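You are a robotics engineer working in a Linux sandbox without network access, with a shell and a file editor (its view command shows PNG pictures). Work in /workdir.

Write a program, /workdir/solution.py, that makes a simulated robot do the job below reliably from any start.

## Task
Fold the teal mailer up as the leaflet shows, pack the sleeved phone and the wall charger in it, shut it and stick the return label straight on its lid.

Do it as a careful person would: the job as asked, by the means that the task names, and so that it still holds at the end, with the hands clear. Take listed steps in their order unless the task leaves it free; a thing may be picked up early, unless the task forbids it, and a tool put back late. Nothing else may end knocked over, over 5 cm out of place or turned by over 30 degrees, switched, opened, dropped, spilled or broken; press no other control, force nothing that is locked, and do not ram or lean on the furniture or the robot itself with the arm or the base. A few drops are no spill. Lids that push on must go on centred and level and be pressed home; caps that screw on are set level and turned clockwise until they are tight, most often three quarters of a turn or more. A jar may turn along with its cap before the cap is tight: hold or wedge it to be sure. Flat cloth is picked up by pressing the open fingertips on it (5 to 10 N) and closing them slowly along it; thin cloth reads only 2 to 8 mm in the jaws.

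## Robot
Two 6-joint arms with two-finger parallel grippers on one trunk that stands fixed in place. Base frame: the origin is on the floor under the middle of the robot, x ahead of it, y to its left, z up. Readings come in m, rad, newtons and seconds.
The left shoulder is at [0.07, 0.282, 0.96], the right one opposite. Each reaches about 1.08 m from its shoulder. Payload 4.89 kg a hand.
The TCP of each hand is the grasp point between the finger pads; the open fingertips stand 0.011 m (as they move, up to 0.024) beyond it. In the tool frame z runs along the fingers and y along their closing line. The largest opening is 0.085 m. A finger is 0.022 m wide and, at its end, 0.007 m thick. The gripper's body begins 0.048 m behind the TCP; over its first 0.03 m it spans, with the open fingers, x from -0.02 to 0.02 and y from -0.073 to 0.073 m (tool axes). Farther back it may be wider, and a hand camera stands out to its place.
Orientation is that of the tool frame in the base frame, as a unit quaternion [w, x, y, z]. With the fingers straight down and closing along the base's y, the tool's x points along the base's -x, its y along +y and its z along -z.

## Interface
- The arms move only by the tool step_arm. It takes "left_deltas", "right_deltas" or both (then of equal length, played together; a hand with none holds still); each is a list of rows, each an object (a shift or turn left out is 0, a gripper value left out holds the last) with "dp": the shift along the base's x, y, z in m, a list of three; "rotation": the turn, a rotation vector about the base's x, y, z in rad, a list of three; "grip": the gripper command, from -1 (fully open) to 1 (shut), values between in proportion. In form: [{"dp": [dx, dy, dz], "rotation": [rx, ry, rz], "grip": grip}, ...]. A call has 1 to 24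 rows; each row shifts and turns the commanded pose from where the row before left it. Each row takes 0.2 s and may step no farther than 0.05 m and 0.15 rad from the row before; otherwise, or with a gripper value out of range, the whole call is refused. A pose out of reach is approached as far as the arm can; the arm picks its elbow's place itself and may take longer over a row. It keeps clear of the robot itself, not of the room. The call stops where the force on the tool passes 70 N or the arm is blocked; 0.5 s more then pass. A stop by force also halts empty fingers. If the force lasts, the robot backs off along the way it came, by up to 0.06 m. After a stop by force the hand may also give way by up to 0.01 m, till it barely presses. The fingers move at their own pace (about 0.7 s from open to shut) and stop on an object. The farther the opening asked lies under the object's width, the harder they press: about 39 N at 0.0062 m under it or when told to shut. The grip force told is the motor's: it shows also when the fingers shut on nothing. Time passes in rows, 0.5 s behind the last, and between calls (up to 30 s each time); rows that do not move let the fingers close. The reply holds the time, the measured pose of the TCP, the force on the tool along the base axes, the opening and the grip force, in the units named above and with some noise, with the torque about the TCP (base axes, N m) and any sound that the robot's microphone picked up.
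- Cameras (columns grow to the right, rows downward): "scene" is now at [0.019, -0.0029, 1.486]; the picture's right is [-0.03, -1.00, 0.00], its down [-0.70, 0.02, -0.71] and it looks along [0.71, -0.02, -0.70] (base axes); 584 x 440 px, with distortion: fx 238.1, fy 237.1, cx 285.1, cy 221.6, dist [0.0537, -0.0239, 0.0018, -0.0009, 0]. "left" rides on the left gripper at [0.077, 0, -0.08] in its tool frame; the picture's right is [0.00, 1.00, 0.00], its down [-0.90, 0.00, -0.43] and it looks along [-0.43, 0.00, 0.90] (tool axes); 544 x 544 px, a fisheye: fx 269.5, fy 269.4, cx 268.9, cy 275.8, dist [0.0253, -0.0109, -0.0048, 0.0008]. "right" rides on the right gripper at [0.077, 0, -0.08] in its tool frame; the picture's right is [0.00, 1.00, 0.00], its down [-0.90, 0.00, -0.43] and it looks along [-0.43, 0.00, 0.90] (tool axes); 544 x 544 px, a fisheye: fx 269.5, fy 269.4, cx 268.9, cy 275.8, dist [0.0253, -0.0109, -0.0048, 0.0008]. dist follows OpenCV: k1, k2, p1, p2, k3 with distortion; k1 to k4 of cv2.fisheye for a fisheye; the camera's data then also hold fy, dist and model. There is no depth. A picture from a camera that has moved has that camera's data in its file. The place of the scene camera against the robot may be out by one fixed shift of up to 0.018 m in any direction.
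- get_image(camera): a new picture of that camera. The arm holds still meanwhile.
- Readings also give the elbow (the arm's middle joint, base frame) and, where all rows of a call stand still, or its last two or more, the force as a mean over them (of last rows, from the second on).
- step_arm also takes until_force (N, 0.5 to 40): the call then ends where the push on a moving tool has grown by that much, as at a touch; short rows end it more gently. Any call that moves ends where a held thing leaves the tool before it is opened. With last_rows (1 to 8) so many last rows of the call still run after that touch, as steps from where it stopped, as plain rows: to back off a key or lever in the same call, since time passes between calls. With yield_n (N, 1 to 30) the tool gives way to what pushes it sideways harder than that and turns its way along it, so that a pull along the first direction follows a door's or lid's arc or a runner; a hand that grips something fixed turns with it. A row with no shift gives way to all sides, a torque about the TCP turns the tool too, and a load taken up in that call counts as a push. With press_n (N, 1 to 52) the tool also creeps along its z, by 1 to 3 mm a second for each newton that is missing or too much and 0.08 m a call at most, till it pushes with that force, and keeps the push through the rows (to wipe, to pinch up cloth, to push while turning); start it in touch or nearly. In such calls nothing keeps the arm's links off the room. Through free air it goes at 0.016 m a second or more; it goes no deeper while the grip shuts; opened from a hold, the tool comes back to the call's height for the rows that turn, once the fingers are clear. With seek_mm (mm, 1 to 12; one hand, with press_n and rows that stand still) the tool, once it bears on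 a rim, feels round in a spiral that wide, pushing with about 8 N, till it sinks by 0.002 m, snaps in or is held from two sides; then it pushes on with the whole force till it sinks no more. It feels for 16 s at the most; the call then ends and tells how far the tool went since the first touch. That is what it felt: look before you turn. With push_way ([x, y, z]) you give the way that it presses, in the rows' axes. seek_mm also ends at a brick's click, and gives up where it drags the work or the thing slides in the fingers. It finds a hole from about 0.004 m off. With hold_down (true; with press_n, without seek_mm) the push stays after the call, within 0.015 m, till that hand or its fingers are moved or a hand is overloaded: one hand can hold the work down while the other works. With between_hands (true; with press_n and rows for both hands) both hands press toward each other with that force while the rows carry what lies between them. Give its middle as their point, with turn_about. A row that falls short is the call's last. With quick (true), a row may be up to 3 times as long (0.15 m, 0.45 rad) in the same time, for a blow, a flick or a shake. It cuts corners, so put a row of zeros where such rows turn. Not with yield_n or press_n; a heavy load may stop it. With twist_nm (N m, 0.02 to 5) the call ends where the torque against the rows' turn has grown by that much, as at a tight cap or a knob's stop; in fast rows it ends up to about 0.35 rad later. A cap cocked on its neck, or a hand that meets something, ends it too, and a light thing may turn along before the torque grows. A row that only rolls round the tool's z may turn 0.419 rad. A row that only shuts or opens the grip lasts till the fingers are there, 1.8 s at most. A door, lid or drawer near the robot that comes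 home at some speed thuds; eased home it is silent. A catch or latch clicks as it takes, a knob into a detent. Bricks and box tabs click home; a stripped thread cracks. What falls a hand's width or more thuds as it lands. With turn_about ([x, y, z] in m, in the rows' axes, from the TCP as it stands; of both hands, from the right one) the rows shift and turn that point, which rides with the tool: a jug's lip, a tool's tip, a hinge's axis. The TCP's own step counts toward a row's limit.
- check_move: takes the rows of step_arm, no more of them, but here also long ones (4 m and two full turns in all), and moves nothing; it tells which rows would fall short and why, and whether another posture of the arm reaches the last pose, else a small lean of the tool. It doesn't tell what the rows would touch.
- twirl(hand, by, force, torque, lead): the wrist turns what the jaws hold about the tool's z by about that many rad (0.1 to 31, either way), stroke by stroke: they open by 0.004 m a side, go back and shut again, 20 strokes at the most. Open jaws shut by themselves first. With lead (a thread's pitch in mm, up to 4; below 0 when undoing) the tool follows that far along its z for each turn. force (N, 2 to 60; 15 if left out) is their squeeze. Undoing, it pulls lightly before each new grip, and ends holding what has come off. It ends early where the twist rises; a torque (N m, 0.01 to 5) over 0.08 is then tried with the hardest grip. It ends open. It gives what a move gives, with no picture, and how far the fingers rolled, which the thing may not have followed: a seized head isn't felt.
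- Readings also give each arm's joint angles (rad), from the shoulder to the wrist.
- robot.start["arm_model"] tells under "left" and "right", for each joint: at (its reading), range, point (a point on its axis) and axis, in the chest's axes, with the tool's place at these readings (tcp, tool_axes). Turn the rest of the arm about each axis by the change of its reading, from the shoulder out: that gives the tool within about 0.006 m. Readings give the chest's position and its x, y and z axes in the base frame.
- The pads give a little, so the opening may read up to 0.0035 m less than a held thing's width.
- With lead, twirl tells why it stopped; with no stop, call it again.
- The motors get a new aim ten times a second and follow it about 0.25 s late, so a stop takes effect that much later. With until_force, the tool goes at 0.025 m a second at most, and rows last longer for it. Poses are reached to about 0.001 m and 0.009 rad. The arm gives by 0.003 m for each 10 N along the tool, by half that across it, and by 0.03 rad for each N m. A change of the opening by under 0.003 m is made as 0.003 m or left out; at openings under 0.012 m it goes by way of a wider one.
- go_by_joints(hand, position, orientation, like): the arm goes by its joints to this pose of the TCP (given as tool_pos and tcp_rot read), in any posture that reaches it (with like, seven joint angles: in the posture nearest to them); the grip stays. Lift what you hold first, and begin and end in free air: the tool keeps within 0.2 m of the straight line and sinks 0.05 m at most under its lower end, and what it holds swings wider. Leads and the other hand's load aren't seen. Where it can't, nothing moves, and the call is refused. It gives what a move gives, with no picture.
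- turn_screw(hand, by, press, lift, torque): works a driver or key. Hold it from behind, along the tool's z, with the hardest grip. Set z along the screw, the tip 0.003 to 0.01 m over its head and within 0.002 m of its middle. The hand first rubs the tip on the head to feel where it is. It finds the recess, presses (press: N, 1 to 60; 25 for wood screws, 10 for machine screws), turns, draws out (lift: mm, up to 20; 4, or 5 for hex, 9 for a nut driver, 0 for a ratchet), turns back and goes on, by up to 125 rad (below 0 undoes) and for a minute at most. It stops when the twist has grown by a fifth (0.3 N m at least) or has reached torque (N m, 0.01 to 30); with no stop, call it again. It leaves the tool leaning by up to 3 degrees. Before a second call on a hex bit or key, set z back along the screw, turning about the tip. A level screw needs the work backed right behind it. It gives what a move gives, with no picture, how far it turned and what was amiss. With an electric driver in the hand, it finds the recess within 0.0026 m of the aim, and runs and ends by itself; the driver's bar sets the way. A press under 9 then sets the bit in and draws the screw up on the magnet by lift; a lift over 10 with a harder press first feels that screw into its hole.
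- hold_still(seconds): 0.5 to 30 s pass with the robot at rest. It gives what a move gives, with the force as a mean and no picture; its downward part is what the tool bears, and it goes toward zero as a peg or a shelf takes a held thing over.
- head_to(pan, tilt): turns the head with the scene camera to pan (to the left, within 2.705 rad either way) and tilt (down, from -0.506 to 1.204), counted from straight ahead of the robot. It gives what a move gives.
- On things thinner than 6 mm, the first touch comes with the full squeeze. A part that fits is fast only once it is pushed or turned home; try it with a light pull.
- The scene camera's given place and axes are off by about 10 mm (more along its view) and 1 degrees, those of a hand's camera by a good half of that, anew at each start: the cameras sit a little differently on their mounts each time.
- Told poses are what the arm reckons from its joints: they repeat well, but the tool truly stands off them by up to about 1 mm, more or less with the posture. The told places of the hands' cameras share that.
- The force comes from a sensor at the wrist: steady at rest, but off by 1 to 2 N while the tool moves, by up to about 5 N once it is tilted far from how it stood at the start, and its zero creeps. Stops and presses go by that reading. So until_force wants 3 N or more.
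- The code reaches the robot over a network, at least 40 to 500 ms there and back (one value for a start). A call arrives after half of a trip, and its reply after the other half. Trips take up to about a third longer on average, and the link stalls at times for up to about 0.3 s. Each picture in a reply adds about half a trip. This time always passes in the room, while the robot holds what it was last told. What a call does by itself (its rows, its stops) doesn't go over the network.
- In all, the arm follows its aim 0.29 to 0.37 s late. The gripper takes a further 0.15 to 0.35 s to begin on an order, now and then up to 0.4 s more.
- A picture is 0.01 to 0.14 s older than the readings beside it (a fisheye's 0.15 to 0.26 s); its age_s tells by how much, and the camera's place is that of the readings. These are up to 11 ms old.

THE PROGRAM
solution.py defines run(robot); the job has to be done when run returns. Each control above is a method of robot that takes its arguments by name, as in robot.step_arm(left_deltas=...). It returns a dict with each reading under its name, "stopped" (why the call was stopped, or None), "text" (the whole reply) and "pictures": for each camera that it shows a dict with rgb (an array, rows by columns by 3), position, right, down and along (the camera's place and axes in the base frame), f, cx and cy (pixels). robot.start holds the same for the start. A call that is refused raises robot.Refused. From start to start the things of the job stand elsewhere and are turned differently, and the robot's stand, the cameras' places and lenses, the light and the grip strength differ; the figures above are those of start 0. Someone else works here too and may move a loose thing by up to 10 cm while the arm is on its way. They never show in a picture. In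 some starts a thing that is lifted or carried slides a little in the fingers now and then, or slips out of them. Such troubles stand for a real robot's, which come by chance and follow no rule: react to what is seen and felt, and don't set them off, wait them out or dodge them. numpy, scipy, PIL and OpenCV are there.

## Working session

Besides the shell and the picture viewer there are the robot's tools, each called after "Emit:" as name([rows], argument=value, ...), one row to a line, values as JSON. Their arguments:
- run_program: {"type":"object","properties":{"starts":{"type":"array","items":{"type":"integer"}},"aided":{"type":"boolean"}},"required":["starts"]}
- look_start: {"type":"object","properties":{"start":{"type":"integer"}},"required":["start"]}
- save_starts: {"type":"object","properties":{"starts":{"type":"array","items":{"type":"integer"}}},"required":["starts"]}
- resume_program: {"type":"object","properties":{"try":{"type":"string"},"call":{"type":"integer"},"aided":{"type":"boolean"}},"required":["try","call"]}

Start 0 reads:
clock: 0.0
left_tool_pos: [0.6411, 0.3261, 1.0557]
left_tcp_rot: [0.0, 0.0, 1.0, 0.0]
left_contact_force: [0.0, 0.0, 0.0]
left_moment: [0.0, 0.0, 0.0]
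left_opening: 0.0851
left_finger_force: 0.0
left_joint angles: [-0.07, 0.211, 0.0, 1.56, 1.772, 1.571, -0.07]
left_elbow: [0.1489, 0.419, 1.376]
right_tool_pos: [0.6073, -0.2699, 1.0294]
right_tcp_rot: [0.0, 0.0, 1.0, 0.0]
right_contact_force: [0.0, 0.0, 0.0]
right_moment: [0.0, 0.0, 0.0]
right_opening: 0.0851
right_finger_force: 0.1
right_joint angles: [0.03, 0.176, 0.0, 1.672, 1.848, 1.571, 0.03]
right_elbow: [0.134, -0.4109, 1.3779]
chest position: [0.0001, -0.0001, 0.96]
chest axes: [[1.0, 0.0, 0.0], [0.0, 1.0, 0.0], [0.0, 0.0, 1.0]]
head pan, tilt: [-0.028, 0.782]
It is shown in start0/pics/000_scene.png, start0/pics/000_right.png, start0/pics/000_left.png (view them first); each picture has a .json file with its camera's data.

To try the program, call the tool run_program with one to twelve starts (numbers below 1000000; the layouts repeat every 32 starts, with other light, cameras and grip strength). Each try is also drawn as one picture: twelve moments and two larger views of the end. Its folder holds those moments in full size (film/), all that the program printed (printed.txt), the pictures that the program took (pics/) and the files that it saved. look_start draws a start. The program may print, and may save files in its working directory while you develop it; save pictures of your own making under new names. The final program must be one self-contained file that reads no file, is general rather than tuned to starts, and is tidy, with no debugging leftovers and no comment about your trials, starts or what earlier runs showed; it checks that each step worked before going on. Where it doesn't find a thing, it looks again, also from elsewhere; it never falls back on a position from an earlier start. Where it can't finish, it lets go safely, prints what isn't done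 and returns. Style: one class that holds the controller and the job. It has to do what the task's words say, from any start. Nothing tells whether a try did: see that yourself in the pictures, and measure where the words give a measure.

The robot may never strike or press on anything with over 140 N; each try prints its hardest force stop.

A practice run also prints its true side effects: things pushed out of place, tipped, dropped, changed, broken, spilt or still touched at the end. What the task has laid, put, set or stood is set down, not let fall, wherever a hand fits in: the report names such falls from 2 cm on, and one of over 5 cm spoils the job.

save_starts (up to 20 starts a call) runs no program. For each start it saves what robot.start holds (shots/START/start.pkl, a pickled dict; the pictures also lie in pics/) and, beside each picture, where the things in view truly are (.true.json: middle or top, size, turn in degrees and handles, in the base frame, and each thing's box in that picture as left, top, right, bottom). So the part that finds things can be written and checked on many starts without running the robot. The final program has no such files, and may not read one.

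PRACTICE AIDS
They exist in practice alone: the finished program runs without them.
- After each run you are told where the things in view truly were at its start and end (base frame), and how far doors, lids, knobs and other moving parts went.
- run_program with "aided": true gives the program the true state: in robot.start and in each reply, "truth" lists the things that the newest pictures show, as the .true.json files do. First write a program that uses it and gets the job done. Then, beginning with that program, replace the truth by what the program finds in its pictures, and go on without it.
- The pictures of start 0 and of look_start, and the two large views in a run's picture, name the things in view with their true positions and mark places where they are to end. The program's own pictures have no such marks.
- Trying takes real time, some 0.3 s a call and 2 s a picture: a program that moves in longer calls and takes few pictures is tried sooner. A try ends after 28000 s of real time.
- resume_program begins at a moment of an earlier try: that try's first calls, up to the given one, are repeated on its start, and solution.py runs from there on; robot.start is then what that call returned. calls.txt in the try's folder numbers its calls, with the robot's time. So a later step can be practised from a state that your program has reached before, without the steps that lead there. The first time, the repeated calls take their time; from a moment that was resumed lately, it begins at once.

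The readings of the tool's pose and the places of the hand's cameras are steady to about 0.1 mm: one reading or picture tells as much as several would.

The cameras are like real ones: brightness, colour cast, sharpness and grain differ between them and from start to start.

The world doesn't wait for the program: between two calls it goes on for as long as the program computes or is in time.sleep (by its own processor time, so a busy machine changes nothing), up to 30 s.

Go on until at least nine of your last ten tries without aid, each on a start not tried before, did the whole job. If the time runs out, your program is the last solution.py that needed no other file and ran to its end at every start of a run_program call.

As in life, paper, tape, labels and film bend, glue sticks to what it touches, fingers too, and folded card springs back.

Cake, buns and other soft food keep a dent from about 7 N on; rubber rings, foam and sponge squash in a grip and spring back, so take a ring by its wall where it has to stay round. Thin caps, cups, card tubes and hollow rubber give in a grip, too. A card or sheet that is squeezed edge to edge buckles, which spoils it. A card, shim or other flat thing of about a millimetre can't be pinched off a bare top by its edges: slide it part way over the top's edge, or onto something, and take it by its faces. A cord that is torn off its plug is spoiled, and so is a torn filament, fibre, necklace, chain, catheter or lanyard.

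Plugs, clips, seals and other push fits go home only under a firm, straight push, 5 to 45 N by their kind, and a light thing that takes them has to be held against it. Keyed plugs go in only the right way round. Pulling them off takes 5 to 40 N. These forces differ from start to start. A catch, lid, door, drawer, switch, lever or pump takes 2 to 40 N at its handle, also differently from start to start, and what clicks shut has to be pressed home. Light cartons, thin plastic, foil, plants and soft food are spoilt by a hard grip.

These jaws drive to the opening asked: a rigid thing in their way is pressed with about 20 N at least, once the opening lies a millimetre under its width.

```bash
cd /workdir; ls -laR . | head -50; cat start0/pics/*.json; nproc; free -g
```

```text
.:
total 16
drwxr-xr-x  4 agent agent 4096 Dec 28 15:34 .
drwxr-xr-x 22 root  root  4096 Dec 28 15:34 ..
drwxr-xr-x  2 agent agent 4096 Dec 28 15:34 pics
drwxr-xr-x  3 agent agent 4096 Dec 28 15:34 start0

./pics:
total 8
drwxr-xr-x 2 agent agent 4096 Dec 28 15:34 .
drwxr-xr-x 4 agent agent 4096 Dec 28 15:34 ..

./start0:
total 12
drwxr-xr-x 3 agent agent 4096 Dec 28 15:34 .
drwxr-xr-x 4 agent agent 4096 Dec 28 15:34 ..
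drwxr-xr-x 2 agent agent 4096 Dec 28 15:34 pics

./start0/pics:
total 1212
drwxr-xr-x 2 agent agent   4096 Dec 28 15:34 .
drwxr-xr-x 3 agent agent   4096 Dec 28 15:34 ..
-rw-r--r-- 1 agent agent    269 Jan  1  1970 000_left.json
-rw-r--r-- 1 agent agent 358459 Jan  1  1970 000_left.png
-rw-r--r-- 1 agent agent    273 Jan  1  1970 000_right.json
-rw-r--r-- 1 agent agent 435140 Jan  1  1970 000_right.png
-rw-r--r-- 1 agent agent    276 Jan  1  1970 000_scene.json
-rw-r--r-- 1 agent agent 419278 Jan  1  1970 000_scene.png
{"position": [0.5646, 0.3274, 1.1345], "right": [-0.0, 1.0, -0.0005], "down": [0.9024, 0.0003, 0.431], "along": [0.431, -0.0005, -0.9024], "f": 269.5, "cx": 268.9, "cy": 275.8, "fy": 269.4, "dist": [0.0253, -0.0109, -0.0048, 0.0008], "model": "fisheye", "age_s": 0.195}{"position": [0.5302, -0.27, 1.1094], "right": [0.0003, 1.0, -0.0001], "down": [0.9026, -0.0003, 0.4305], "along": [0.4305, -0.0003, -0.9026], "f": 269.5, "cx": 268.9, "cy": 275.8, "fy": 269.4, "dist": [0.0253, -0.0109, -0.0048, 0.0008], "model": "fisheye", "age_s": 0.216}{"position": [0.019, -0.0029, 1.486], "right": [-0.0283, -0.9996, 0.0], "down": [-0.7043, 0.0199, -0.7097], "along": [0.7094, -0.0201, -0.7045], "f": 238.1, "cx": 285.1, "cy": 221.6, "fy": 237.1, "dist": [0.0537, -0.0239, 0.0018, -0.0009, 0], "model": "radial", "age_s": 0.02}2
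               total        used        free      shared  buff/cache   available
Mem:               3           0           3           0           0           3
Swap:              0           0           0
```

View /workdir/start0/pics/000_scene.png

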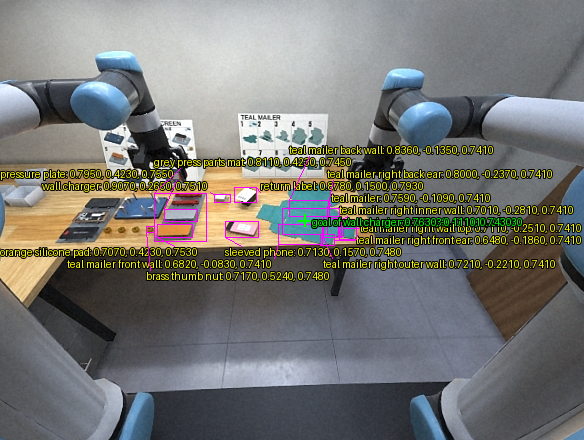

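View /workdir/start0/pics/000_right.png

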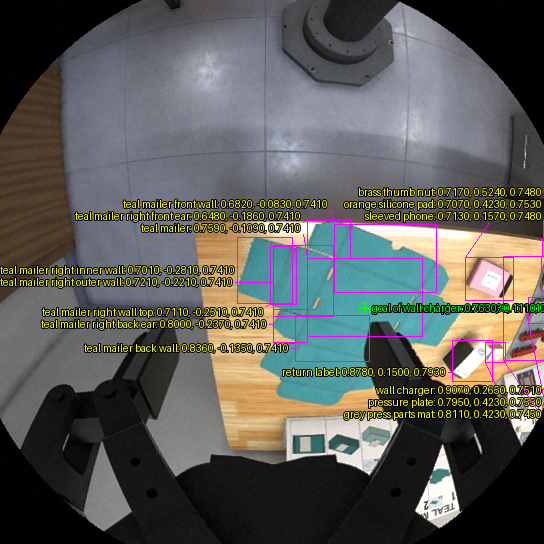

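View /workdir/start0/pics/000_left.png

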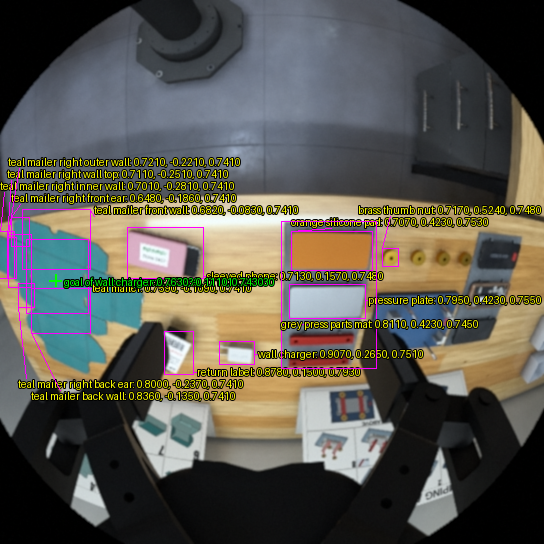

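Emit:
save_starts(starts=[0,1,2,3,4,5,6,7,8,9,10,11,12,13,14,15])

```text
shots/0: start.pkl, pics/000_scene.true.json, pics/000_right.true.json, pics/000_left.true.json
shots/1: start.pkl, pics/000_scene.true.json, pics/000_right.true.json, pics/000_left.true.json
shots/2: start.pkl, pics/000_scene.true.json, pics/000_right.true.json, pics/000_left.true.json
shots/3: start.pkl, pics/000_scene.true.json, pics/000_right.true.json, pics/000_left.true.json
shots/4: start.pkl, pics/000_scene.true.json, pics/000_right.true.json, pics/000_left.true.json
shots/5: start.pkl, pics/000_scene.true.json, pics/000_right.true.json, pics/000_left.true.json
shots/6: start.pkl, pics/000_scene.true.json, pics/000_right.true.json, pics/000_left.true.json
shots/7: start.pkl, pics/000_scene.true.json, pics/000_right.true.json, pics/000_left.true.json
shots/8: start.pkl, pics/000_scene.true.json, pics/000_right.true.json, pics/000_left.true.json
shots/9: start.pkl, pics/000_scene.true.json, pics/000_right.true.json, pics/000_left.true.json
shots/10: start.pkl, pics/000_scene.true.json, pics/000_right.true.json, pics/000_left.true.json
shots/11: start.pkl, pics/000_scene.true.json, pics/000_right.true.json, pics/000_left.true.json
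shots/12: start.pkl, pics/000_scene.true.json, pics/000_right.true.json, pics/000_left.true.json
shots/13: start.pkl, pics/000_scene.true.json, pics/000_right.true.json, pics/000_left.true.json
shots/14: start.pkl, pics/000_scene.true.json, pics/000_right.true.json, pics/000_left.true.json
shots/15: start.pkl, pics/000_scene.true.json, pics/000_right.true.json, pics/000_left.true.json
```

```bash
cd /workdir; ls -R shots | head -40; cat shots/0/pics/*scene.true.json; python3 -V; pip list 2>/dev/null
```

```text
shots:
0
1
10
11
12
13
14
15
2
3
4
5
6
7
8
9

shots/0:
pics
start.pkl

shots/0/pics:
000_left.json
000_left.png
000_left.true.json
000_right.json
000_right.png
000_right.true.json
000_scene.json
000_scene.png
000_scene.true.json

shots/1:
pics
start.pkl

shots/1/pics:
000_left.json
000_left.png
{"time_s": 0.0, "things": [{"name": "teal mailer", "centre": [0.759, -0.109, 0.741], "size": [0.176, 0.105, 0.003], "yaw": -109.0, "tilt": 0, "foot_top_z": [0.74, 0.743], "box": [282, 208, 327, 234]}, {"name": "sleeved phone", "centre": [0.713, 0.157, 0.748], "size": [0.126, 0.059, 0.017], "yaw": 75.0, "tilt": 0, "foot_top_z": [0.74, 0.757], "box": [225, 221, 258, 237]}, {"name": "teal mailer inside", "top": [0.763, -0.111, 0.743], "size": [0.132, 0.078], "yaw": -109.0}, {"name": "wall charger", "centre": [0.907, 0.265, 0.751], "size": [0.064, 0.036, 0.022], "yaw": -97.0, "tilt": 0, "foot_top_z": [0.74, 0.762], "box": [214, 194, 230, 202]}, {"name": "return label", "centre": [0.878, 0.15, 0.793], "size": [0.06, 0.085, 0.0], "yaw": -120.0, "tilt": 0, "foot_top_z": [0.792, 0.793], "box": [234, 187, 256, 202]}, {"name": "teal mailer right front ear", "centre": [0.648, -0.186, 0.741], "handles": [[0.647, -0.204, 0.741]], "moves": "turns", "axis": [-0.95, 0.32, 0.0], "pivot":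 [0.654, -0.163, 0.741], "now": -0.0, "shut_open": [90.0, 0.0], "box": [320, 234, 334, 245]}, {"name": "teal mailer right inner wall", "centre": [0.701, -0.281, 0.741], "handles": [[0.694, -0.301, 0.741]], "moves": "turns", "axis": [-0.95, 0.32, 0.0], "pivot": [0.71, -0.254, 0.741], "now": 0.0, "shut_open": [90.0, 0.0], "box": [339, 220, 356, 239]}, {"name": "teal mailer right wall top", "centre": [0.711, -0.251, 0.741], "moves": "turns", "axis": [-0.95, 0.32, 0.0], "pivot": [0.712, -0.248, 0.741], "now": 0.0, "shut_open": [90.0, 0.0], "box": [338, 219, 343, 236]}, {"name": "teal mailer right outer wall", "centre": [0.721, -0.221, 0.741], "moves": "turns", "axis": [-0.95, 0.32, 0.0], "pivot": [0.731, -0.193, 0.741], "now": -0.0, "shut_open": [90.0, 0.0], "box": [323, 216, 341, 237]}, {"name": "orange silicone pad", "centre": [0.707, 0.423, 0.753], "size": [0.124, 0.058, 0.006], "yaw": -90.0, "tilt": 0, "foot_top_z": [0.75, 0.756], "box": [157, 224, 192, 237]}, {"name": "teal mailer right back ear", "centre": [0.8, -0.237, 0.741], "handles": [[0.791, -0.252, 0.741]], "moves": "turns", "axis": [-0.95, 0.32, 0.0], "pivot": [0.81, -0.216, 0.741], "now": 0.0, "shut_open": [90.0, 0.0], "box": [327, 208, 339, 218]}, {"name": "teal mailer front wall", "centre": [0.682, -0.083, 0.741], "moves": "turns", "axis": [0.32, 0.95, 0.0], "pivot": [0.709, -0.092, 0.741], "now": 0.0, "shut_open": [90.0, 0.0], "box": [278, 224, 322, 244]}, {"name": "pressure plate", "centre": [0.795, 0.423, 0.755], "size": [0.124, 0.058, 0.01], "yaw": -90.0, "tilt": 0, "foot_top_z": [0.75, 0.76], "box": [164, 209, 197, 221]}, {"name": "grey press parts mat", "centre": [0.811, 0.423, 0.745], "size": [0.144, 0.292, 0.01], "yaw": -90.0, "tilt": 0, "foot_top_z": [0.74, 0.75], "box": [154, 193, 206, 241]}, {"name":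 "brass thumb nut", "centre": [0.717, 0.524, 0.748], "size": [0.026, 0.026, 0.016], "yaw": -90.0, "tilt": 0, "foot_top_z": [0.74, 0.756], "box": [146, 226, 154, 232]}, {"name": "teal mailer back wall", "centre": [0.836, -0.135, 0.741], "moves": "turns", "axis": [-0.32, -0.95, 0.0], "pivot": [0.809, -0.126, 0.741], "now": -0.0, "shut_open": [90.0, 0.0], "box": [289, 200, 329, 216]}]}Python 3.13.15
```

```bash
cd /workdir; python3 -c "
import json,glob
for s in range(16):
    d={}
    for f in glob.glob(f'shots/{s}/pics/*.true.json'):
        for t in json.load(open(f))['things']: d[t['name']]=t
    print(s,len(d))
    for n in ['teal mailer','sleeved phone','wall charger','return label']:
        t=d.get(n)
        if t: print('   ',n,t['centre'],t['size'],t['yaw'],t['tilt'],t['foot_top_z'])
    if s<3: print(list(d))
"; python3 -c "
import pickle
d=pickle.load(open('/workdir/shots/0/start.pkl','rb'))
for k,v in d.items():
    if k!='pictures': print(k,v)
    else: print({c:{kk:(vv if kk!='rgb' else vv.shape) for kk,vv in p.items()} for c,p in v.items()})
"; python3 -c "
import importlib.metadata as m
print([(d.name,d.version) for d in m.distributions()])"
```

```text
0 16
    teal mailer [0.759, -0.109, 0.741] [0.176, 0.105, 0.003] -109.0 0 [0.74, 0.743]
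    sleeved phone [0.713, 0.157, 0.748] [0.126, 0.059, 0.017] 75.0 0 [0.74, 0.757]
    wall charger [0.907, 0.265, 0.751] [0.064, 0.036, 0.022] -97.0 0 [0.74, 0.762]
    return label [0.878, 0.15, 0.793] [0.06, 0.085, 0.0] -120.0 0 [0.792, 0.793]
['teal mailer', 'sleeved phone', 'teal mailer inside', 'wall charger', 'return label', 'teal mailer right front ear', 'teal mailer right inner wall', 'teal mailer right wall top', 'teal mailer right outer wall', 'orange silicone pad', 'teal mailer right back ear', 'teal mailer front wall', 'pressure plate', 'grey press parts mat', 'brass thumb nut', 'teal mailer back wall']
1 15
    teal mailer [0.751, -0.172, 0.741] [0.176, 0.105, 0.003] -53.0 0 [0.74, 0.743]
    sleeved phone [0.76, 0.109, 0.748] [0.126, 0.059, 0.017] 169.0 0 [0.74, 0.757]
    wall charger [0.877, 0.192, 0.751] [0.064, 0.036, 0.022] -4.0 0 [0.74, 0.762]
    return label [0.887, 0.109, 0.793] [0.06, 0.085, 0.0] -124.0 0 [0.792, 0.793]
['teal mailer', 'sleeved phone', 'teal mailer inside', 'wall charger', 'return label', 'teal mailer front wall', 'teal mailer left front ear', 'orange silicone pad', 'teal mailer right front ear', 'teal mailer left outer wall', 'teal mailer left wall top', 'brass thumb nut', 'teal mailer left inner wall', 'teal mailer right outer wall', 'pressure plate']
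2 15
    teal mailer [0.666, -0.273, 0.741] [0.176, 0.105, 0.003] -97.0 0 [0.74, 0.743]
    sleeved phone [0.918, 0.081, 0.748] [0.126, 0.059, 0.017] -174.0 0 [0.74, 0.757]
    wall charger [0.864, -0.115, 0.751] [0.064, 0.036, 0.022] -73.0 0 [0.74, 0.762]
    return label [0.833, -0.007, 0.793] [0.06, 0.085, 0.0] -101.0 0 [0.792, 0.793]
['teal mailer', 'sleeved phone', 'teal mailer inside', 'wall charger', 'return label', 'orange silicone pad', 'pressure plate', 'grey press parts mat', 'brass thumb nut', 'red clamp bar', 'teal mailer right outer wall', 'teal mailer right back ear', 'teal mailer right wall top', 'teal mailer right inner wall', 'teal mailer back wall']
3 16
    teal mailer [0.745, 0.011, 0.741] [0.176, 0.105, 0.003] -126.0 0 [0.74, 0.743]
    sleeved phone [0.686, 0.223, 0.748] [0.126, 0.059, 0.017] -85.0 0 [0.74, 0.757]
    wall charger [0.978, 0.27, 0.751] [0.064, 0.036, 0.022] -154.0 0 [0.74, 0.762]
    return label [0.968, 0.191, 0.793] [0.06, 0.085, 0.0] -110.0 0 [0.792, 0.793]
4 16
    teal mailer [0.791, -0.126, 0.741] [0.176, 0.105, 0.003] 36.0 0 [0.74, 0.743]
    sleeved phone [0.74, 0.23, 0.748] [0.126, 0.059, 0.017] 22.0 0 [0.74, 0.757]
    wall charger [0.869, 0.108, 0.751] [0.064, 0.036, 0.022] 152.0 0 [0.74, 0.762]
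    return label [0.873, 0.246, 0.793] [0.06, 0.085, 0.0] -110.0 0 [0.792, 0.793]
5 16
    teal mailer [0.738, -0.127, 0.741] [0.176, 0.105, 0.003] -103.0 0 [0.74, 0.743]
    sleeved phone [0.803, 0.147, 0.748] [0.126, 0.059, 0.017] -35.0 0 [0.74, 0.757]
    wall charger [0.957, 0.114, 0.751] [0.064, 0.036, 0.022] -109.0 0 [0.74, 0.762]
    return label [0.922, 0.01, 0.793] [0.06, 0.085, 0.0] -88.0 0 [0.792, 0.793]
6 15
    teal mailer [0.709, -0.104, 0.741] [0.176, 0.105, 0.003] -120.0 0 [0.74, 0.743]
    sleeved phone [0.735, 0.158, 0.748] [0.126, 0.059, 0.017] 82.0 0 [0.74, 0.757]
    wall charger [0.824, 0.205, 0.751] [0.064, 0.036, 0.022] -64.0 0 [0.74, 0.762]
    return label [0.946, 0.058, 0.793] [0.06, 0.085, 0.0] -119.0 0 [0.792, 0.793]
7 16
    teal mailer [0.72, -0.083, 0.741] [0.176, 0.105, 0.003] -95.0 0 [0.74, 0.743]
    sleeved phone [0.701, 0.245, 0.748] [0.126, 0.059, 0.017] 107.0 0 [0.74, 0.757]
    wall charger [0.94, 0.275, 0.751] [0.064, 0.036, 0.022] -149.0 0 [0.74, 0.762]
    return label [0.879, 0.191, 0.793] [0.06, 0.085, 0.0] -103.0 0 [0.792, 0.793]
8 16
    teal mailer [0.72, -0.27, 0.741] [0.176, 0.105, 0.003] -94.0 0 [0.74, 0.743]
    sleeved phone [0.81, 0.065, 0.748] [0.126, 0.059, 0.017] -161.0 0 [0.74, 0.757]
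    wall charger [0.975, 0.013, 0.751] [0.064, 0.036, 0.022] 94.0 0 [0.74, 0.762]
    return label [0.871, -0.057, 0.793] [0.06, 0.085, 0.0] -62.0 0 [0.792, 0.793]
9 16
    teal mailer [0.79, -0.284, 0.741] [0.176, 0.105, 0.003] -69.0 0 [0.74, 0.743]
    sleeved phone [0.77, 0.152, 0.748] [0.126, 0.059, 0.017] 166.0 0 [0.74, 0.757]
    wall charger [0.879, -0.048, 0.751] [0.064, 0.036, 0.022] -63.0 0 [0.74, 0.762]
    return label [0.991, 0.126, 0.793] [0.06, 0.085, 0.0] -72.0 0 [0.792, 0.793]
10 14
    teal mailer [0.695, -0.137, 0.741] [0.176, 0.105, 0.003] -115.0 0 [0.74, 0.743]
    sleeved phone [0.674, 0.112, 0.748] [0.126, 0.059, 0.017] 3.0 0 [0.74, 0.757]
    wall charger [0.89, 0.201, 0.751] [0.064, 0.036, 0.022] -31.0 0 [0.74, 0.762]
    return label [0.777, 0.154, 0.793] [0.06, 0.085, 0.0] -77.0 0 [0.792, 0.793]
11 16
    teal mailer [0.8, -0.21, 0.741] [0.176, 0.105, 0.003] 43.0 0 [0.74, 0.743]
    sleeved phone [0.742, 0.06, 0.748] [0.126, 0.059, 0.017] -107.0 0 [0.74, 0.757]
    wall charger [1.011, 0.003, 0.751] [0.064, 0.036, 0.022] -74.0 0 [0.74, 0.762]
    return label [0.865, 0.062, 0.793] [0.06, 0.085, 0.0] -61.0 0 [0.792, 0.793]
12 16
    teal mailer [0.785, -0.129, 0.741] [0.176, 0.105, 0.003] -107.0 0 [0.74, 0.743]
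    sleeved phone [0.754, 0.195, 0.748] [0.126, 0.059, 0.017] 70.0 0 [0.74, 0.757]
    wall charger [0.876, 0.13, 0.751] [0.064, 0.036, 0.022] -40.0 0 [0.74, 0.762]
    return label [0.913, 0.03, 0.793] [0.06, 0.085, 0.0] -129.0 0 [0.792, 0.793]
13 16
    teal mailer [0.792, -0.209, 0.741] [0.176, 0.105, 0.003] -47.0 0 [0.74, 0.743]
    sleeved phone [0.785, 0.072, 0.748] [0.126, 0.059, 0.017] 159.0 0 [0.74, 0.757]
    wall charger [0.836, 0.189, 0.751] [0.064, 0.036, 0.022] 11.0 0 [0.74, 0.762]
    return label [0.952, 0.099, 0.793] [0.06, 0.085, 0.0] -79.0 0 [0.792, 0.793]
14 16
    teal mailer [0.792, -0.177, 0.741] [0.176, 0.105, 0.003] 140.0 0 [0.74, 0.743]
    sleeved phone [0.817, 0.19, 0.748] [0.126, 0.059, 0.017] 93.0 0 [0.74, 0.757]
    wall charger [0.748, 0.062, 0.751] [0.064, 0.036, 0.022] -50.0 0 [0.74, 0.762]
    return label [0.85, 0.045, 0.793] [0.06, 0.085, 0.0] -105.0 0 [0.792, 0.793]
15 16
    teal mailer [0.889, -0.292, 0.741] [0.176, 0.105, 0.003] 62.0 0 [0.74, 0.743]
    sleeved phone [0.807, 0.095, 0.748] [0.126, 0.059, 0.017] 100.0 0 [0.74, 0.757]
    wall charger [0.954, 0.2, 0.751] [0.064, 0.036, 0.022] -15.0 0 [0.74, 0.762]
    return label [0.926, 0.067, 0.793] [0.06, 0.085, 0.0] -98.0 0 [0.792, 0.793]
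stopped None
text clock: 0.0
left_tool_pos: [0.6411, 0.3261, 1.0557]
left_tcp_rot: [0.0, 0.0, 1.0, 0.0]
left_contact_force: [0.0, 0.0, 0.0]
left_moment: [0.0, 0.0, 0.0]
left_opening: 0.0851
left_finger_force: 0.0
left_joint angles: [-0.07, 0.211, 0.0, 1.56, 1.772, 1.571, -0.07]
left_elbow: [0.1489, 0.419, 1.376]
right_tool_pos: [0.6073, -0.2699, 1.0294]
right_tcp_rot: [0.0, 0.0, 1.0, 0.0]
right_contact_force: [0.0, 0.0, 0.0]
right_moment: [0.0, 0.0, 0.0]
right_opening: 0.0851
right_finger_force: 0.1
right_joint angles: [0.03, 0.176, 0.0, 1.672, 1.848, 1.571, 0.03]
right_elbow: [0.134, -0.4109, 1.3779]
chest position: [0.0001, -0.0001, 0.96]
chest axes: [[1.0, 0.0, 0.0], [0.0, 1.0, 0.0], [0.0, 0.0, 1.0]]
head pan, tilt: [-0.028, 0.782]
clock 0.0
left_tool_pos [0.6411, 0.3261, 1.0557]
left_tcp_rot [0.0, 0.0, 1.0, 0.0]
left_contact_force [0.0, 0.0, 0.0]
left_moment [0.0, 0.0, 0.0]
left_opening 0.0851
left_finger_force 0.0
left_joint angles [-0.07, 0.211, 0.0, 1.56, 1.772, 1.571, -0.07]
left_elbow [0.1489, 0.419, 1.376]
right_tool_pos [0.6073, -0.2699, 1.0294]
right_tcp_rot [0.0, 0.0, 1.0, 0.0]
right_contact_force [0.0, 0.0, 0.0]
right_moment [0.0, 0.0, 0.0]
right_opening 0.0851
right_finger_force 0.1
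right_joint angles [0.03, 0.176, 0.0, 1.672, 1.848, 1.571, 0.03]
right_elbow [0.134, -0.4109, 1.3779]
chest position [0.0001, -0.0001, 0.96]
chest axes [[1.0, 0.0, 0.0], [0.0, 1.0, 0.0], [0.0, 0.0, 1.0]]
head pan, tilt [-0.028, 0.782]
{'scene': {'position': array([ 0.019 , -0.0029,  1.486 ]), 'right': array([-0.0283, -0.9996,  0.    ]), 'down': array([-0.7043,  0.0199, -0.7097]), 'along': array([ 0.7094, -0.0201, -0.7045]), 'f': 238.1, 'cx': 285.1, 'cy': 221.6, 'fy': 237.1, 'dist': array([ 0.0537, -0.0239,  0.0018, -0.0009,  0.    ]), 'model': 'radial', 'age_s': 0.02, 'rgb': (440, 584, 3)}, 'right': {'position': array([ 0.5302, -0.27  ,  1.1094]), 'right': array([ 3.e-04,  1.e+00, -1.e-04]), 'down': array([ 9.026e-01, -3.000e-04,  4.305e-01]), 'along': array([ 4.305e-01, -3.000e-04, -9.026e-01]), 'f': 269.5, 'cx': 268.9, 'cy': 275.8, 'fy': 269.4, 'dist': array([ 0.0253, -0.0109, -0.0048,  0.0008]), 'model': 'fisheye', 'age_s': 0.216, 'rgb': (544, 544, 3)}, 'left': {'position': array([0.5646, 0.3274, 1.1345]), 'right': array([-0.e+00,  1.e+00, -5.e-04]), 'down': array([9.024e-01, 3.000e-04, 4.310e-01]), 'along': array([ 4.310e-01, -5.000e-04, -9.024e-01]), 'f': 269.5, 'cx': 268.9, 'cy': 275.8, 'fy': 269.4, 'dist': array([ 0.0253, -0.0109, -0.0048,  0.0008]), 'model': 'fisheye', 'age_s': 0.195, 'rgb': (544, 544, 3)}}
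arm_model {'left': {'at': [-0.06999, 0.21049, 0.0, 1.56032, 1.77133, 1.57027, -0.06999], 'range': [[-2.96706, 2.96706], [-1.65806, 1.95477], [0.0, 0.0], [0.03491, 2.86234], [-1.15192, 4.76475], [-2.96706, 2.96706], [-3.05433, 3.05433]], 'point': [[0.06, 0.42, 0.0], [0.0697, 0.2823, 0.0], [0.0697, 0.2823, 0.0], [0.1491, 0.4192, 0.4156], [0.5323, 0.4461, 0.3377], [0.5412, 0.3194, 0.3377], [0.641, 0.3264, 0.2378]], 'axis': [[0.0, 0.0, -1.0], [-0.07, 0.9975, 0.0], [0.0, 0.0, 0.0], [-0.07, 0.9975, 0.0], [0.07, -0.9975, 0.0], [0.9975, 0.07, 0.0005], [-0.0005, 0.0004, 1.0]], 'slides': [False, False, False, False, False, False, False], 'tcp': [0.6411, 0.3263, 0.0957], 'tool_axes': [[-1.0, -0.0001, -0.0005], [-0.0001, 1.0, -0.0004], [0.0005, -0.0004, -1.0]]}, 'right': {'at': [0.02932, 0.17558, 0.0, 1.6722, 1.84795, 1.5708, 0.0295], 'range': [[-2.96706, 2.96706], [-1.65806, 1.95477], [0.0, 0.0], [0.03491, 2.86234], [-1.15192, 4.76475], [-2.96706, 2.96706], [-3.05433, 3.05433]], 'point': [[0.06, -0.42, 0.0], [0.056, -0.2821, 0.0], [0.056, -0.2821, 0.0], [0.134, -0.4108, 0.4185], [0.5109, -0.3998, 0.3113], [0.5072, -0.2728, 0.3113], [0.6071, -0.2699, 0.2113]], 'axis': [[0.0, 0.0, 1.0], [-0.0293, 0.9996, 0.0], [0.0, 0.0, 0.0], [-0.0293, 0.9996, 0.0], [0.0293, -0.9996, 0.0], [-0.9996, -0.0293, -0.0002], [0.0002, 0.0, -1.0]], 'slides': [False, False, False, False, False, False, False], 'tcp': [0.6072, -0.2699, 0.0692], 'tool_axes': [[-1.0, 0.0002, -0.0002], [0.0002, 1.0, 0.0], [0.0002, 0.0, -1.0]]}}
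[('opencv-python-headless', '4.12.0.88'), ('PyOpenGL', '3.1.10'), ('scipy', '1.16.1'), ('pillow', '12.3.0'), ('fsspec', '2024.12.0'), ('numpy', '2.3.5'), ('absl-py', '2.2.2'), ('glfw', '2.10.0'), ('mujoco', '3.10.0'), ('etils', '1.12.0'), ('typing_extensions', '4.15.0'), ('importlib_resources', '6.4.4'), ('zipp', '3.21.0')]
```

```bash
cd /workdir; mkdir -p v; python3 -c "
from PIL import Image
im=Image.new('RGB',(4*440,4*260))
for s in range(16):
    a=Image.open(f'shots/{s}/pics/000_scene.png').crop((130,80,460,275)).resize((440,260),Image.LANCZOS)
    im.paste(a,((s%4)*440,(s//4)*260))
im.save('v/a.png')
"
```

```text
(no output)
```

View /workdir/v/a.png

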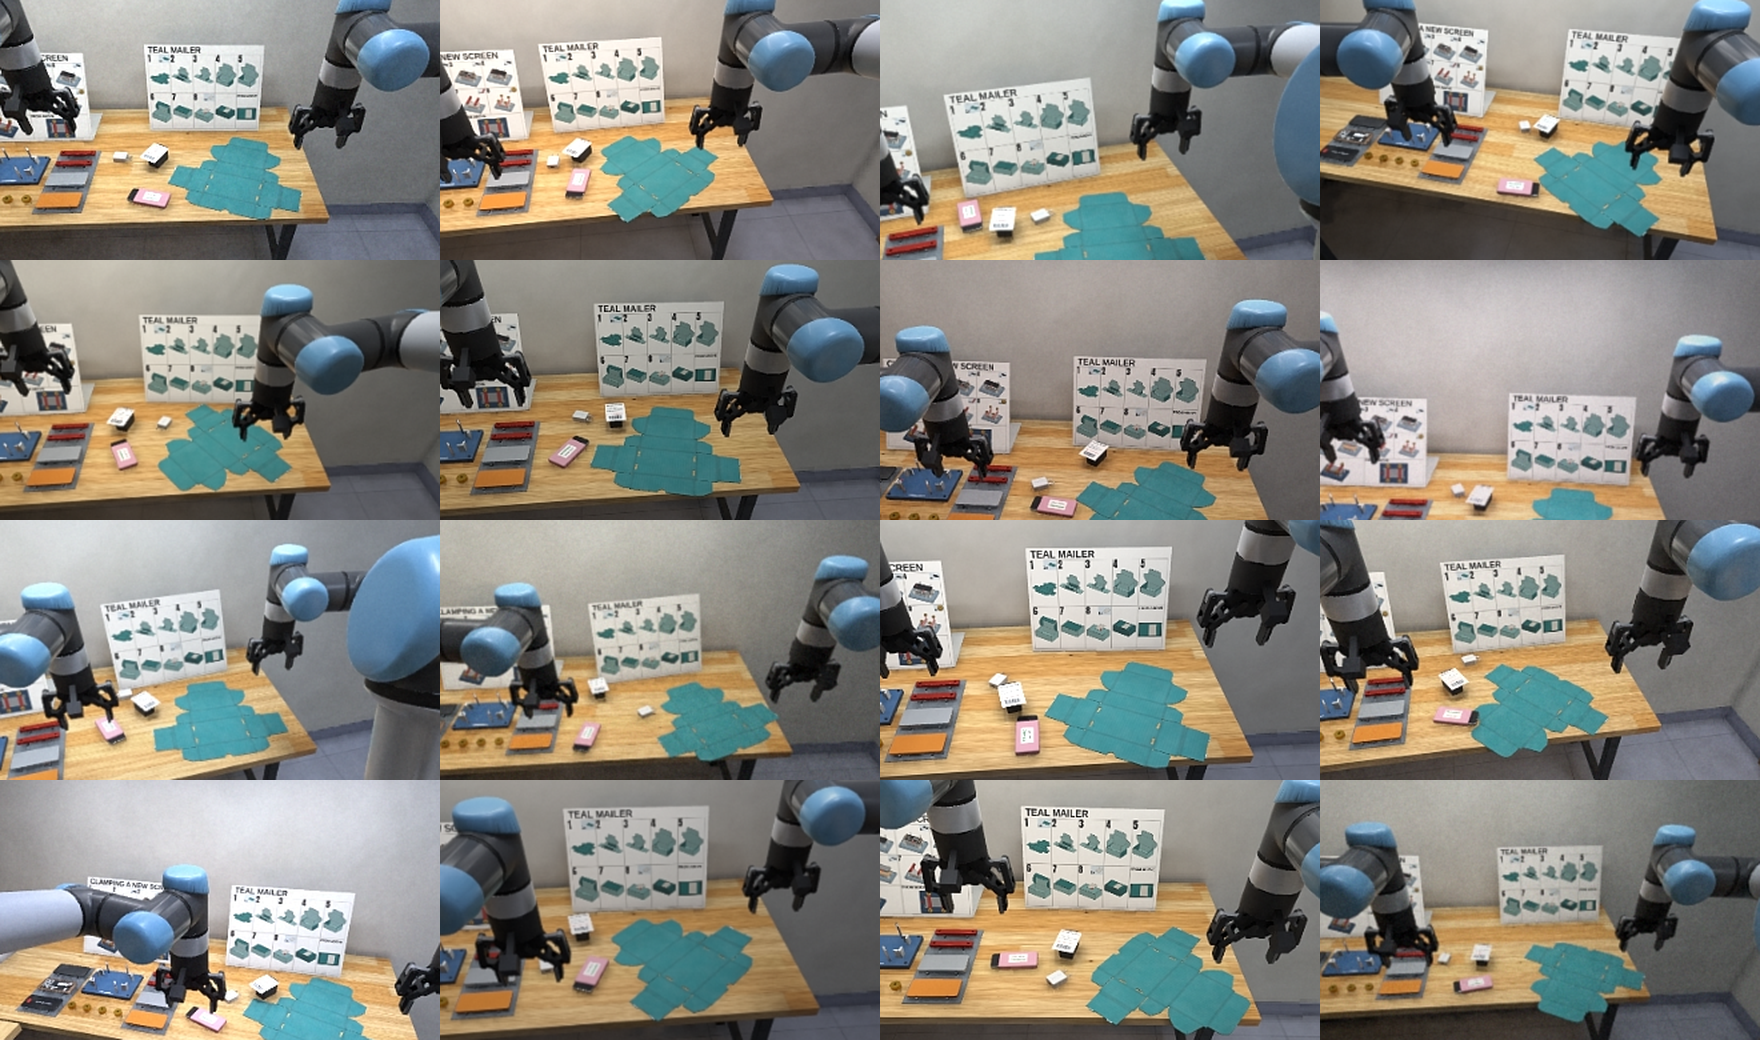

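Emit:
save_starts(starts=[16,17,18,19,20,21,22,23,24,25,26,27,28,29,30,31])

```text
shots/16: start.pkl, pics/000_scene.true.json, pics/000_right.true.json, pics/000_left.true.json
shots/17: start.pkl, pics/000_scene.true.json, pics/000_right.true.json, pics/000_left.true.json
shots/18: start.pkl, pics/000_scene.true.json, pics/000_right.true.json, pics/000_left.true.json
shots/19: start.pkl, pics/000_scene.true.json, pics/000_right.true.json, pics/000_left.true.json
shots/20: start.pkl, pics/000_scene.true.json, pics/000_right.true.json, pics/000_left.true.json
shots/21: start.pkl, pics/000_scene.true.json, pics/000_right.true.json, pics/000_left.true.json
shots/22: start.pkl, pics/000_scene.true.json, pics/000_right.true.json, pics/000_left.true.json
shots/23: start.pkl, pics/000_scene.true.json, pics/000_right.true.json, pics/000_left.true.json
shots/24: start.pkl, pics/000_scene.true.json, pics/000_right.true.json, pics/000_left.true.json
shots/25: start.pkl, pics/000_scene.true.json, pics/000_right.true.json, pics/000_left.true.json
shots/26: start.pkl, pics/000_scene.true.json, pics/000_right.true.json, pics/000_left.true.json
shots/27: start.pkl, pics/000_scene.true.json, pics/000_right.true.json, pics/000_left.true.json
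shots/28: start.pkl, pics/000_scene.true.json, pics/000_right.true.json, pics/000_left.true.json
shots/29: start.pkl, pics/000_scene.true.json, pics/000_right.true.json, pics/000_left.true.json
shots/30: start.pkl, pics/000_scene.true.json, pics/000_right.true.json, pics/000_left.true.json
shots/31: start.pkl, pics/000_scene.true.json, pics/000_right.true.json, pics/000_left.true.json
```

```bash
cd /workdir; python3 -c "
import json,glob,pickle
for s in range(32):
    d={}
    for f in glob.glob(f'shots/{s}/pics/*.true.json'):
        for t in json.load(open(f))['things']: d[t['name']]=t
    st=pickle.load(open(f'shots/{s}/start.pkl','rb'))
    o=str(s)
    for n in ['teal mailer','sleeved phone','wall charger','return label','orange silicone pad']:
        t=d.get(n)
        if t: o+=' | %s %s'%(t['centre'][:2],t['yaw'])
    print(o, st['left_tool_pos'],st['right_tool_pos'],st['chest position'], st['head pan, tilt'])
"; python3 -c "
from PIL import Image
im=Image.new('RGB',(4*440,4*300))
for s in range(16):
    a=Image.open(f'shots/{s+16}/pics/000_scene.png').crop((110,80,480,332)).resize((440,300),Image.LANCZOS)
    im.paste(a,((s%4)*440,(s//4)*300))
im.save('v/a.png')
"
```

```text
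0 | [0.759, -0.109] -109.0 | [0.713, 0.157] 75.0 | [0.907, 0.265] -97.0 | [0.878, 0.15] -120.0 | [0.707, 0.423] -90.0 [0.6411, 0.3261, 1.0557] [0.6073, -0.2699, 1.0294] [0.0001, -0.0001, 0.96] [-0.028, 0.782]
1 | [0.751, -0.172] -53.0 | [0.76, 0.109] 169.0 | [0.877, 0.192] -4.0 | [0.887, 0.109] -124.0 | [0.707, 0.323] -90.0 [0.5273, 0.2722, 1.0215] [0.5682, -0.2503, 1.0246] [-0.0002, 0.0, 0.96] [-0.117, 0.794]
2 | [0.666, -0.273] -97.0 | [0.918, 0.081] -174.0 | [0.864, -0.115] -73.0 | [0.833, -0.007] -101.0 | [0.657, 0.223] -90.0 [0.6654, 0.1883, 0.9752] [0.6874, -0.3652, 1.0298] [0.0, 0.0001, 0.9603] [-0.248, 0.649]
3 | [0.745, 0.011] -126.0 | [0.686, 0.223] -85.0 | [0.978, 0.27] -154.0 | [0.968, 0.191] -110.0 | [0.707, 0.473] -90.0 [0.5437, 0.392, 1.0147] [0.5502, -0.1049, 1.0222] [0.0001, 0.0001, 0.96] [0.234, 0.805]
4 | [0.791, -0.126] 36.0 | [0.74, 0.23] 22.0 | [0.869, 0.108] 152.0 | [0.873, 0.246] -110.0 | [0.657, 0.423] -90.0 [0.6623, 0.3336, 1.0479] [0.5393, -0.1528, 0.9882] [0.0, 0.0001, 0.9598] [-0.066, 0.803]
5 | [0.738, -0.127] -103.0 | [0.803, 0.147] -35.0 | [0.957, 0.114] -109.0 | [0.922, 0.01] -88.0 | [0.707, 0.323] -90.0 [0.6006, 0.2298, 1.0806] [0.5547, -0.258, 1.0152] [0.0, 0.0, 0.9602] [-0.108, 0.763]
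6 | [0.709, -0.104] -120.0 | [0.735, 0.158] 82.0 | [0.824, 0.205] -64.0 | [0.946, 0.058] -119.0 | [0.657, 0.373] -90.0 [0.5818, 0.3155, 0.9995] [0.5931, -0.2017, 1.046] [-0.0, -0.0001, 0.9602] [0.08, 0.651]
7 | [0.72, -0.083] -95.0 | [0.701, 0.245] 107.0 | [0.94, 0.275] -149.0 | [0.879, 0.191] -103.0 | [0.657, 0.423] -90.0 [0.6539, 0.4113, 1.0755] [0.6944, -0.2786, 1.0322] [-0.0002, -0.0001, 0.96] [0.038, 0.574]
8 | [0.72, -0.27] -94.0 | [0.81, 0.065] -161.0 | [0.975, 0.013] 94.0 | [0.871, -0.057] -62.0 | [0.657, 0.273] -90.0 [0.6019, 0.0839, 0.9801] [0.6768, -0.3938, 0.9862] [0.0, -0.0, 0.96] [-0.279, 0.726]
9 | [0.79, -0.284] -69.0 | [0.77, 0.152] 166.0 | [0.879, -0.048] -63.0 | [0.991, 0.126] -72.0 | [0.757, 0.323] -90.0 [0.6306, 0.1995, 0.9736] [0.6032, -0.377, 1.012] [0.0001, 0.0001, 0.96] [-0.049, 0.707]
10 | [0.695, -0.137] -115.0 | [0.674, 0.112] 3.0 | [0.89, 0.201] -31.0 | [0.777, 0.154] -77.0 | [0.657, 0.373] -90.0 [0.6416, 0.3157, 0.99] [0.577, -0.2955, 1.0771] [-0.0001, -0.0001, 0.9598] [-0.047, 0.789]
11 | [0.8, -0.21] 43.0 | [0.742, 0.06] -107.0 | [1.011, 0.003] -74.0 | [0.865, 0.062] -61.0 | [0.707, 0.273] -90.0 [0.5368, 0.161, 1.059] [0.5042, -0.3234, 1.0775] [0.0, -0.0001, 0.9598] [-0.166, 0.761]
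12 | [0.785, -0.129] -107.0 | [0.754, 0.195] 70.0 | [0.876, 0.13] -40.0 | [0.913, 0.03] -129.0 | [0.707, 0.373] -90.0 [0.5341, 0.1723, 1.0137] [0.5492, -0.2807, 1.0762] [0.0001, 0.0001, 0.96] [0.216, 0.635]
13 | [0.792, -0.209] -47.0 | [0.785, 0.072] 159.0 | [0.836, 0.189] 11.0 | [0.952, 0.099] -79.0 | [0.707, 0.323] -90.0 [0.5412, 0.1476, 0.9802] [0.7032, -0.3415, 0.9878] [0.0, 0.0, 0.9601] [-0.103, 0.759]
14 | [0.792, -0.177] 140.0 | [0.817, 0.19] 93.0 | [0.748, 0.062] -50.0 | [0.85, 0.045] -105.0 | [0.707, 0.373] -90.0 [0.6132, 0.1915, 1.0714] [0.5456, -0.2852, 1.0164] [-0.0002, -0.0001, 0.9601] [0.01, 0.764]
15 | [0.889, -0.292] 62.0 | [0.807, 0.095] 100.0 | [0.954, 0.2] -15.0 | [0.926, 0.067] -98.0 | [0.807, 0.323] -90.0 [0.6239, 0.2094, 1.0009] [0.6855, -0.3735, 0.9726] [-0.0, 0.0001, 0.9599] [-0.068, 0.703]
16 | [0.812, -0.243] -145.0 | [0.921, 0.029] -177.0 | [0.82, 0.188] -94.0 | [1.048, 0.085] -121.0 | [0.757, 0.323] -90.0 [0.6813, 0.2997, 0.9915] [0.6564, -0.3188, 0.9796] [0.0001, 0.0001, 0.9599] [-0.056, 0.543]
17 | [0.789, -0.213] 145.0 | [0.687, 0.127] 61.0 | [0.64, 0.006] 12.0 | [0.902, 0.062] -84.0 | [0.657, 0.323] -90.0 [0.6816, 0.2766, 1.0392] [0.5497, -0.3531, 1.0709] [-0.0, -0.0003, 0.9601] [-0.021, 0.782]
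18 | [0.752, -0.11] -109.0 | [0.896, 0.2] -102.0 | [0.805, 0.202] 78.0 | [0.981, 0.125] -82.0 | [0.707, 0.423] -90.0 [0.6633, 0.2659, 0.9965] [0.6742, -0.3324, 1.0754] [0.0001, 0.0002, 0.96] [0.099, 0.757]
19 | [0.689, -0.198] -109.0 | [0.77, 0.132] 179.0 | [0.901, -0.061] 70.0 | [0.912, 0.048] -119.0 | [0.657, 0.323] -90.0 [0.5241, 0.1971, 1.0817] [0.6325, -0.3941, 1.0211] [0.0001, -0.0001, 0.9601] [-0.068, 0.773]
20 | [0.769, -0.251] -98.0 | [0.815, 0.067] -31.0 | [0.989, 0.163] -1.0 | [0.971, 0.078] -99.0 | [0.757, 0.273] -90.0 [0.6555, 0.2793, 1.0454] [0.5298, -0.3124, 1.0085] [0.0001, 0.0, 0.9601] [-0.112, 0.735]
21 | [0.725, -0.126] -73.0 | [0.793, 0.202] 55.0 | [0.792, 0.079] 18.0 | [0.914, 0.11] -73.0 | [0.657, 0.373] -90.0 [0.6311, 0.2547, 1.0363] [0.6896, -0.3465, 1.0707] [-0.0001, -0.0, 0.9601] [0.052, 0.763]
22 | [0.786, -0.066] -96.0 | [0.867, 0.255] 177.0 | [0.692, 0.226] 79.0 | [0.899, 0.132] -78.0 | [0.707, 0.423] -90.0 [0.5672, 0.3002, 1.0666] [0.5416, -0.1448, 1.0014] [0.0, 0.0, 0.9601] [0.063, 0.756]
23 | [0.745, -0.135] -111.0 | [0.688, 0.129] -169.0 | [0.865, 0.163] 60.0 | [0.906, 0.047] -117.0 | [0.657, 0.323] -90.0 [0.6563, 0.2355, 0.9782] [0.5245, -0.1976, 1.067] [-0.0, 0.0, 0.9598] [0.023, 0.768]
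24 | [0.784, -0.261] -127.0 | [0.731, 0.051] -61.0 | [0.98, 0.088] 26.0 | [0.891, -0.011] -115.0 | [0.707, 0.273] -90.0 [0.5439, 0.134, 1.02] [0.6628, -0.389, 1.0227] [-0.0001, -0.0002, 0.9599] [-0.199, 0.604]
25 | [0.759, -0.076] -71.0 | [0.73, 0.293] -124.0 | [0.877, 0.228] -168.0 | [0.881, 0.336] -94.0 | [0.707, 0.473] -90.0 [0.6197, 0.4372, 1.0196] [0.5396, -0.1524, 0.9901] [-0.0001, -0.0001, 0.9601] [0.152, 0.705]
26 | [0.705, -0.217] -84.0 | [0.676, 0.165] -158.0 | [0.824, 0.163] 163.0 | [0.892, 0.07] -126.0 | [0.657, 0.323] -90.0 [0.6522, 0.2199, 1.0182] [0.5591, -0.3011, 0.9974] [0.0, -0.0001, 0.96] [-0.14, 0.817]
27 | [0.749, -0.097] -77.0 | [0.729, 0.244] -13.0 | [1.044, 0.226] -71.0 | [0.876, 0.149] -62.0 [0.5147, 0.222, 1.0657] [0.5895, -0.1641, 1.0306] [0.0001, -0.0002, 0.9601] [0.223, 0.866]
28 | [0.738, -0.109] -112.0 | [0.676, 0.245] -94.0 | [0.833, 0.211] 30.0 | [0.933, 0.135] -117.0 | [0.657, 0.423] -90.0 [0.5917, 0.3391, 0.9765] [0.6888, -0.2952, 1.0321] [-0.0, 0.0, 0.96] [0.23, 0.611]
29 | [0.724, -0.154] -90.0 | [0.72, 0.17] 92.0 | [0.65, 0.117] -99.0 | [0.872, 0.231] -118.0 [0.5134, 0.2252, 1.0219] [0.6023, -0.2117, 0.9762] [0.0002, -0.0001, 0.9599] [0.047, 0.775]
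30 | [0.751, -0.151] -59.0 | [0.677, 0.18] 50.0 | [0.843, 0.198] -37.0 | [0.87, 0.098] -98.0 [0.5305, 0.1807, 1.074] [0.6181, -0.2647, 1.0271] [-0.0001, 0.0001, 0.9599] [0.084, 0.791]
31 | [0.787, -0.164] -105.0 | [0.682, 0.049] -71.0 | [0.721, 0.183] 0.0 | [0.92, 0.059] -83.0 | [0.707, 0.323] -90.0 [0.5709, 0.2712, 1.0476] [0.6633, -0.3326, 1.0784] [-0.0, 0.0, 0.9599] [-0.251, 0.754]
```

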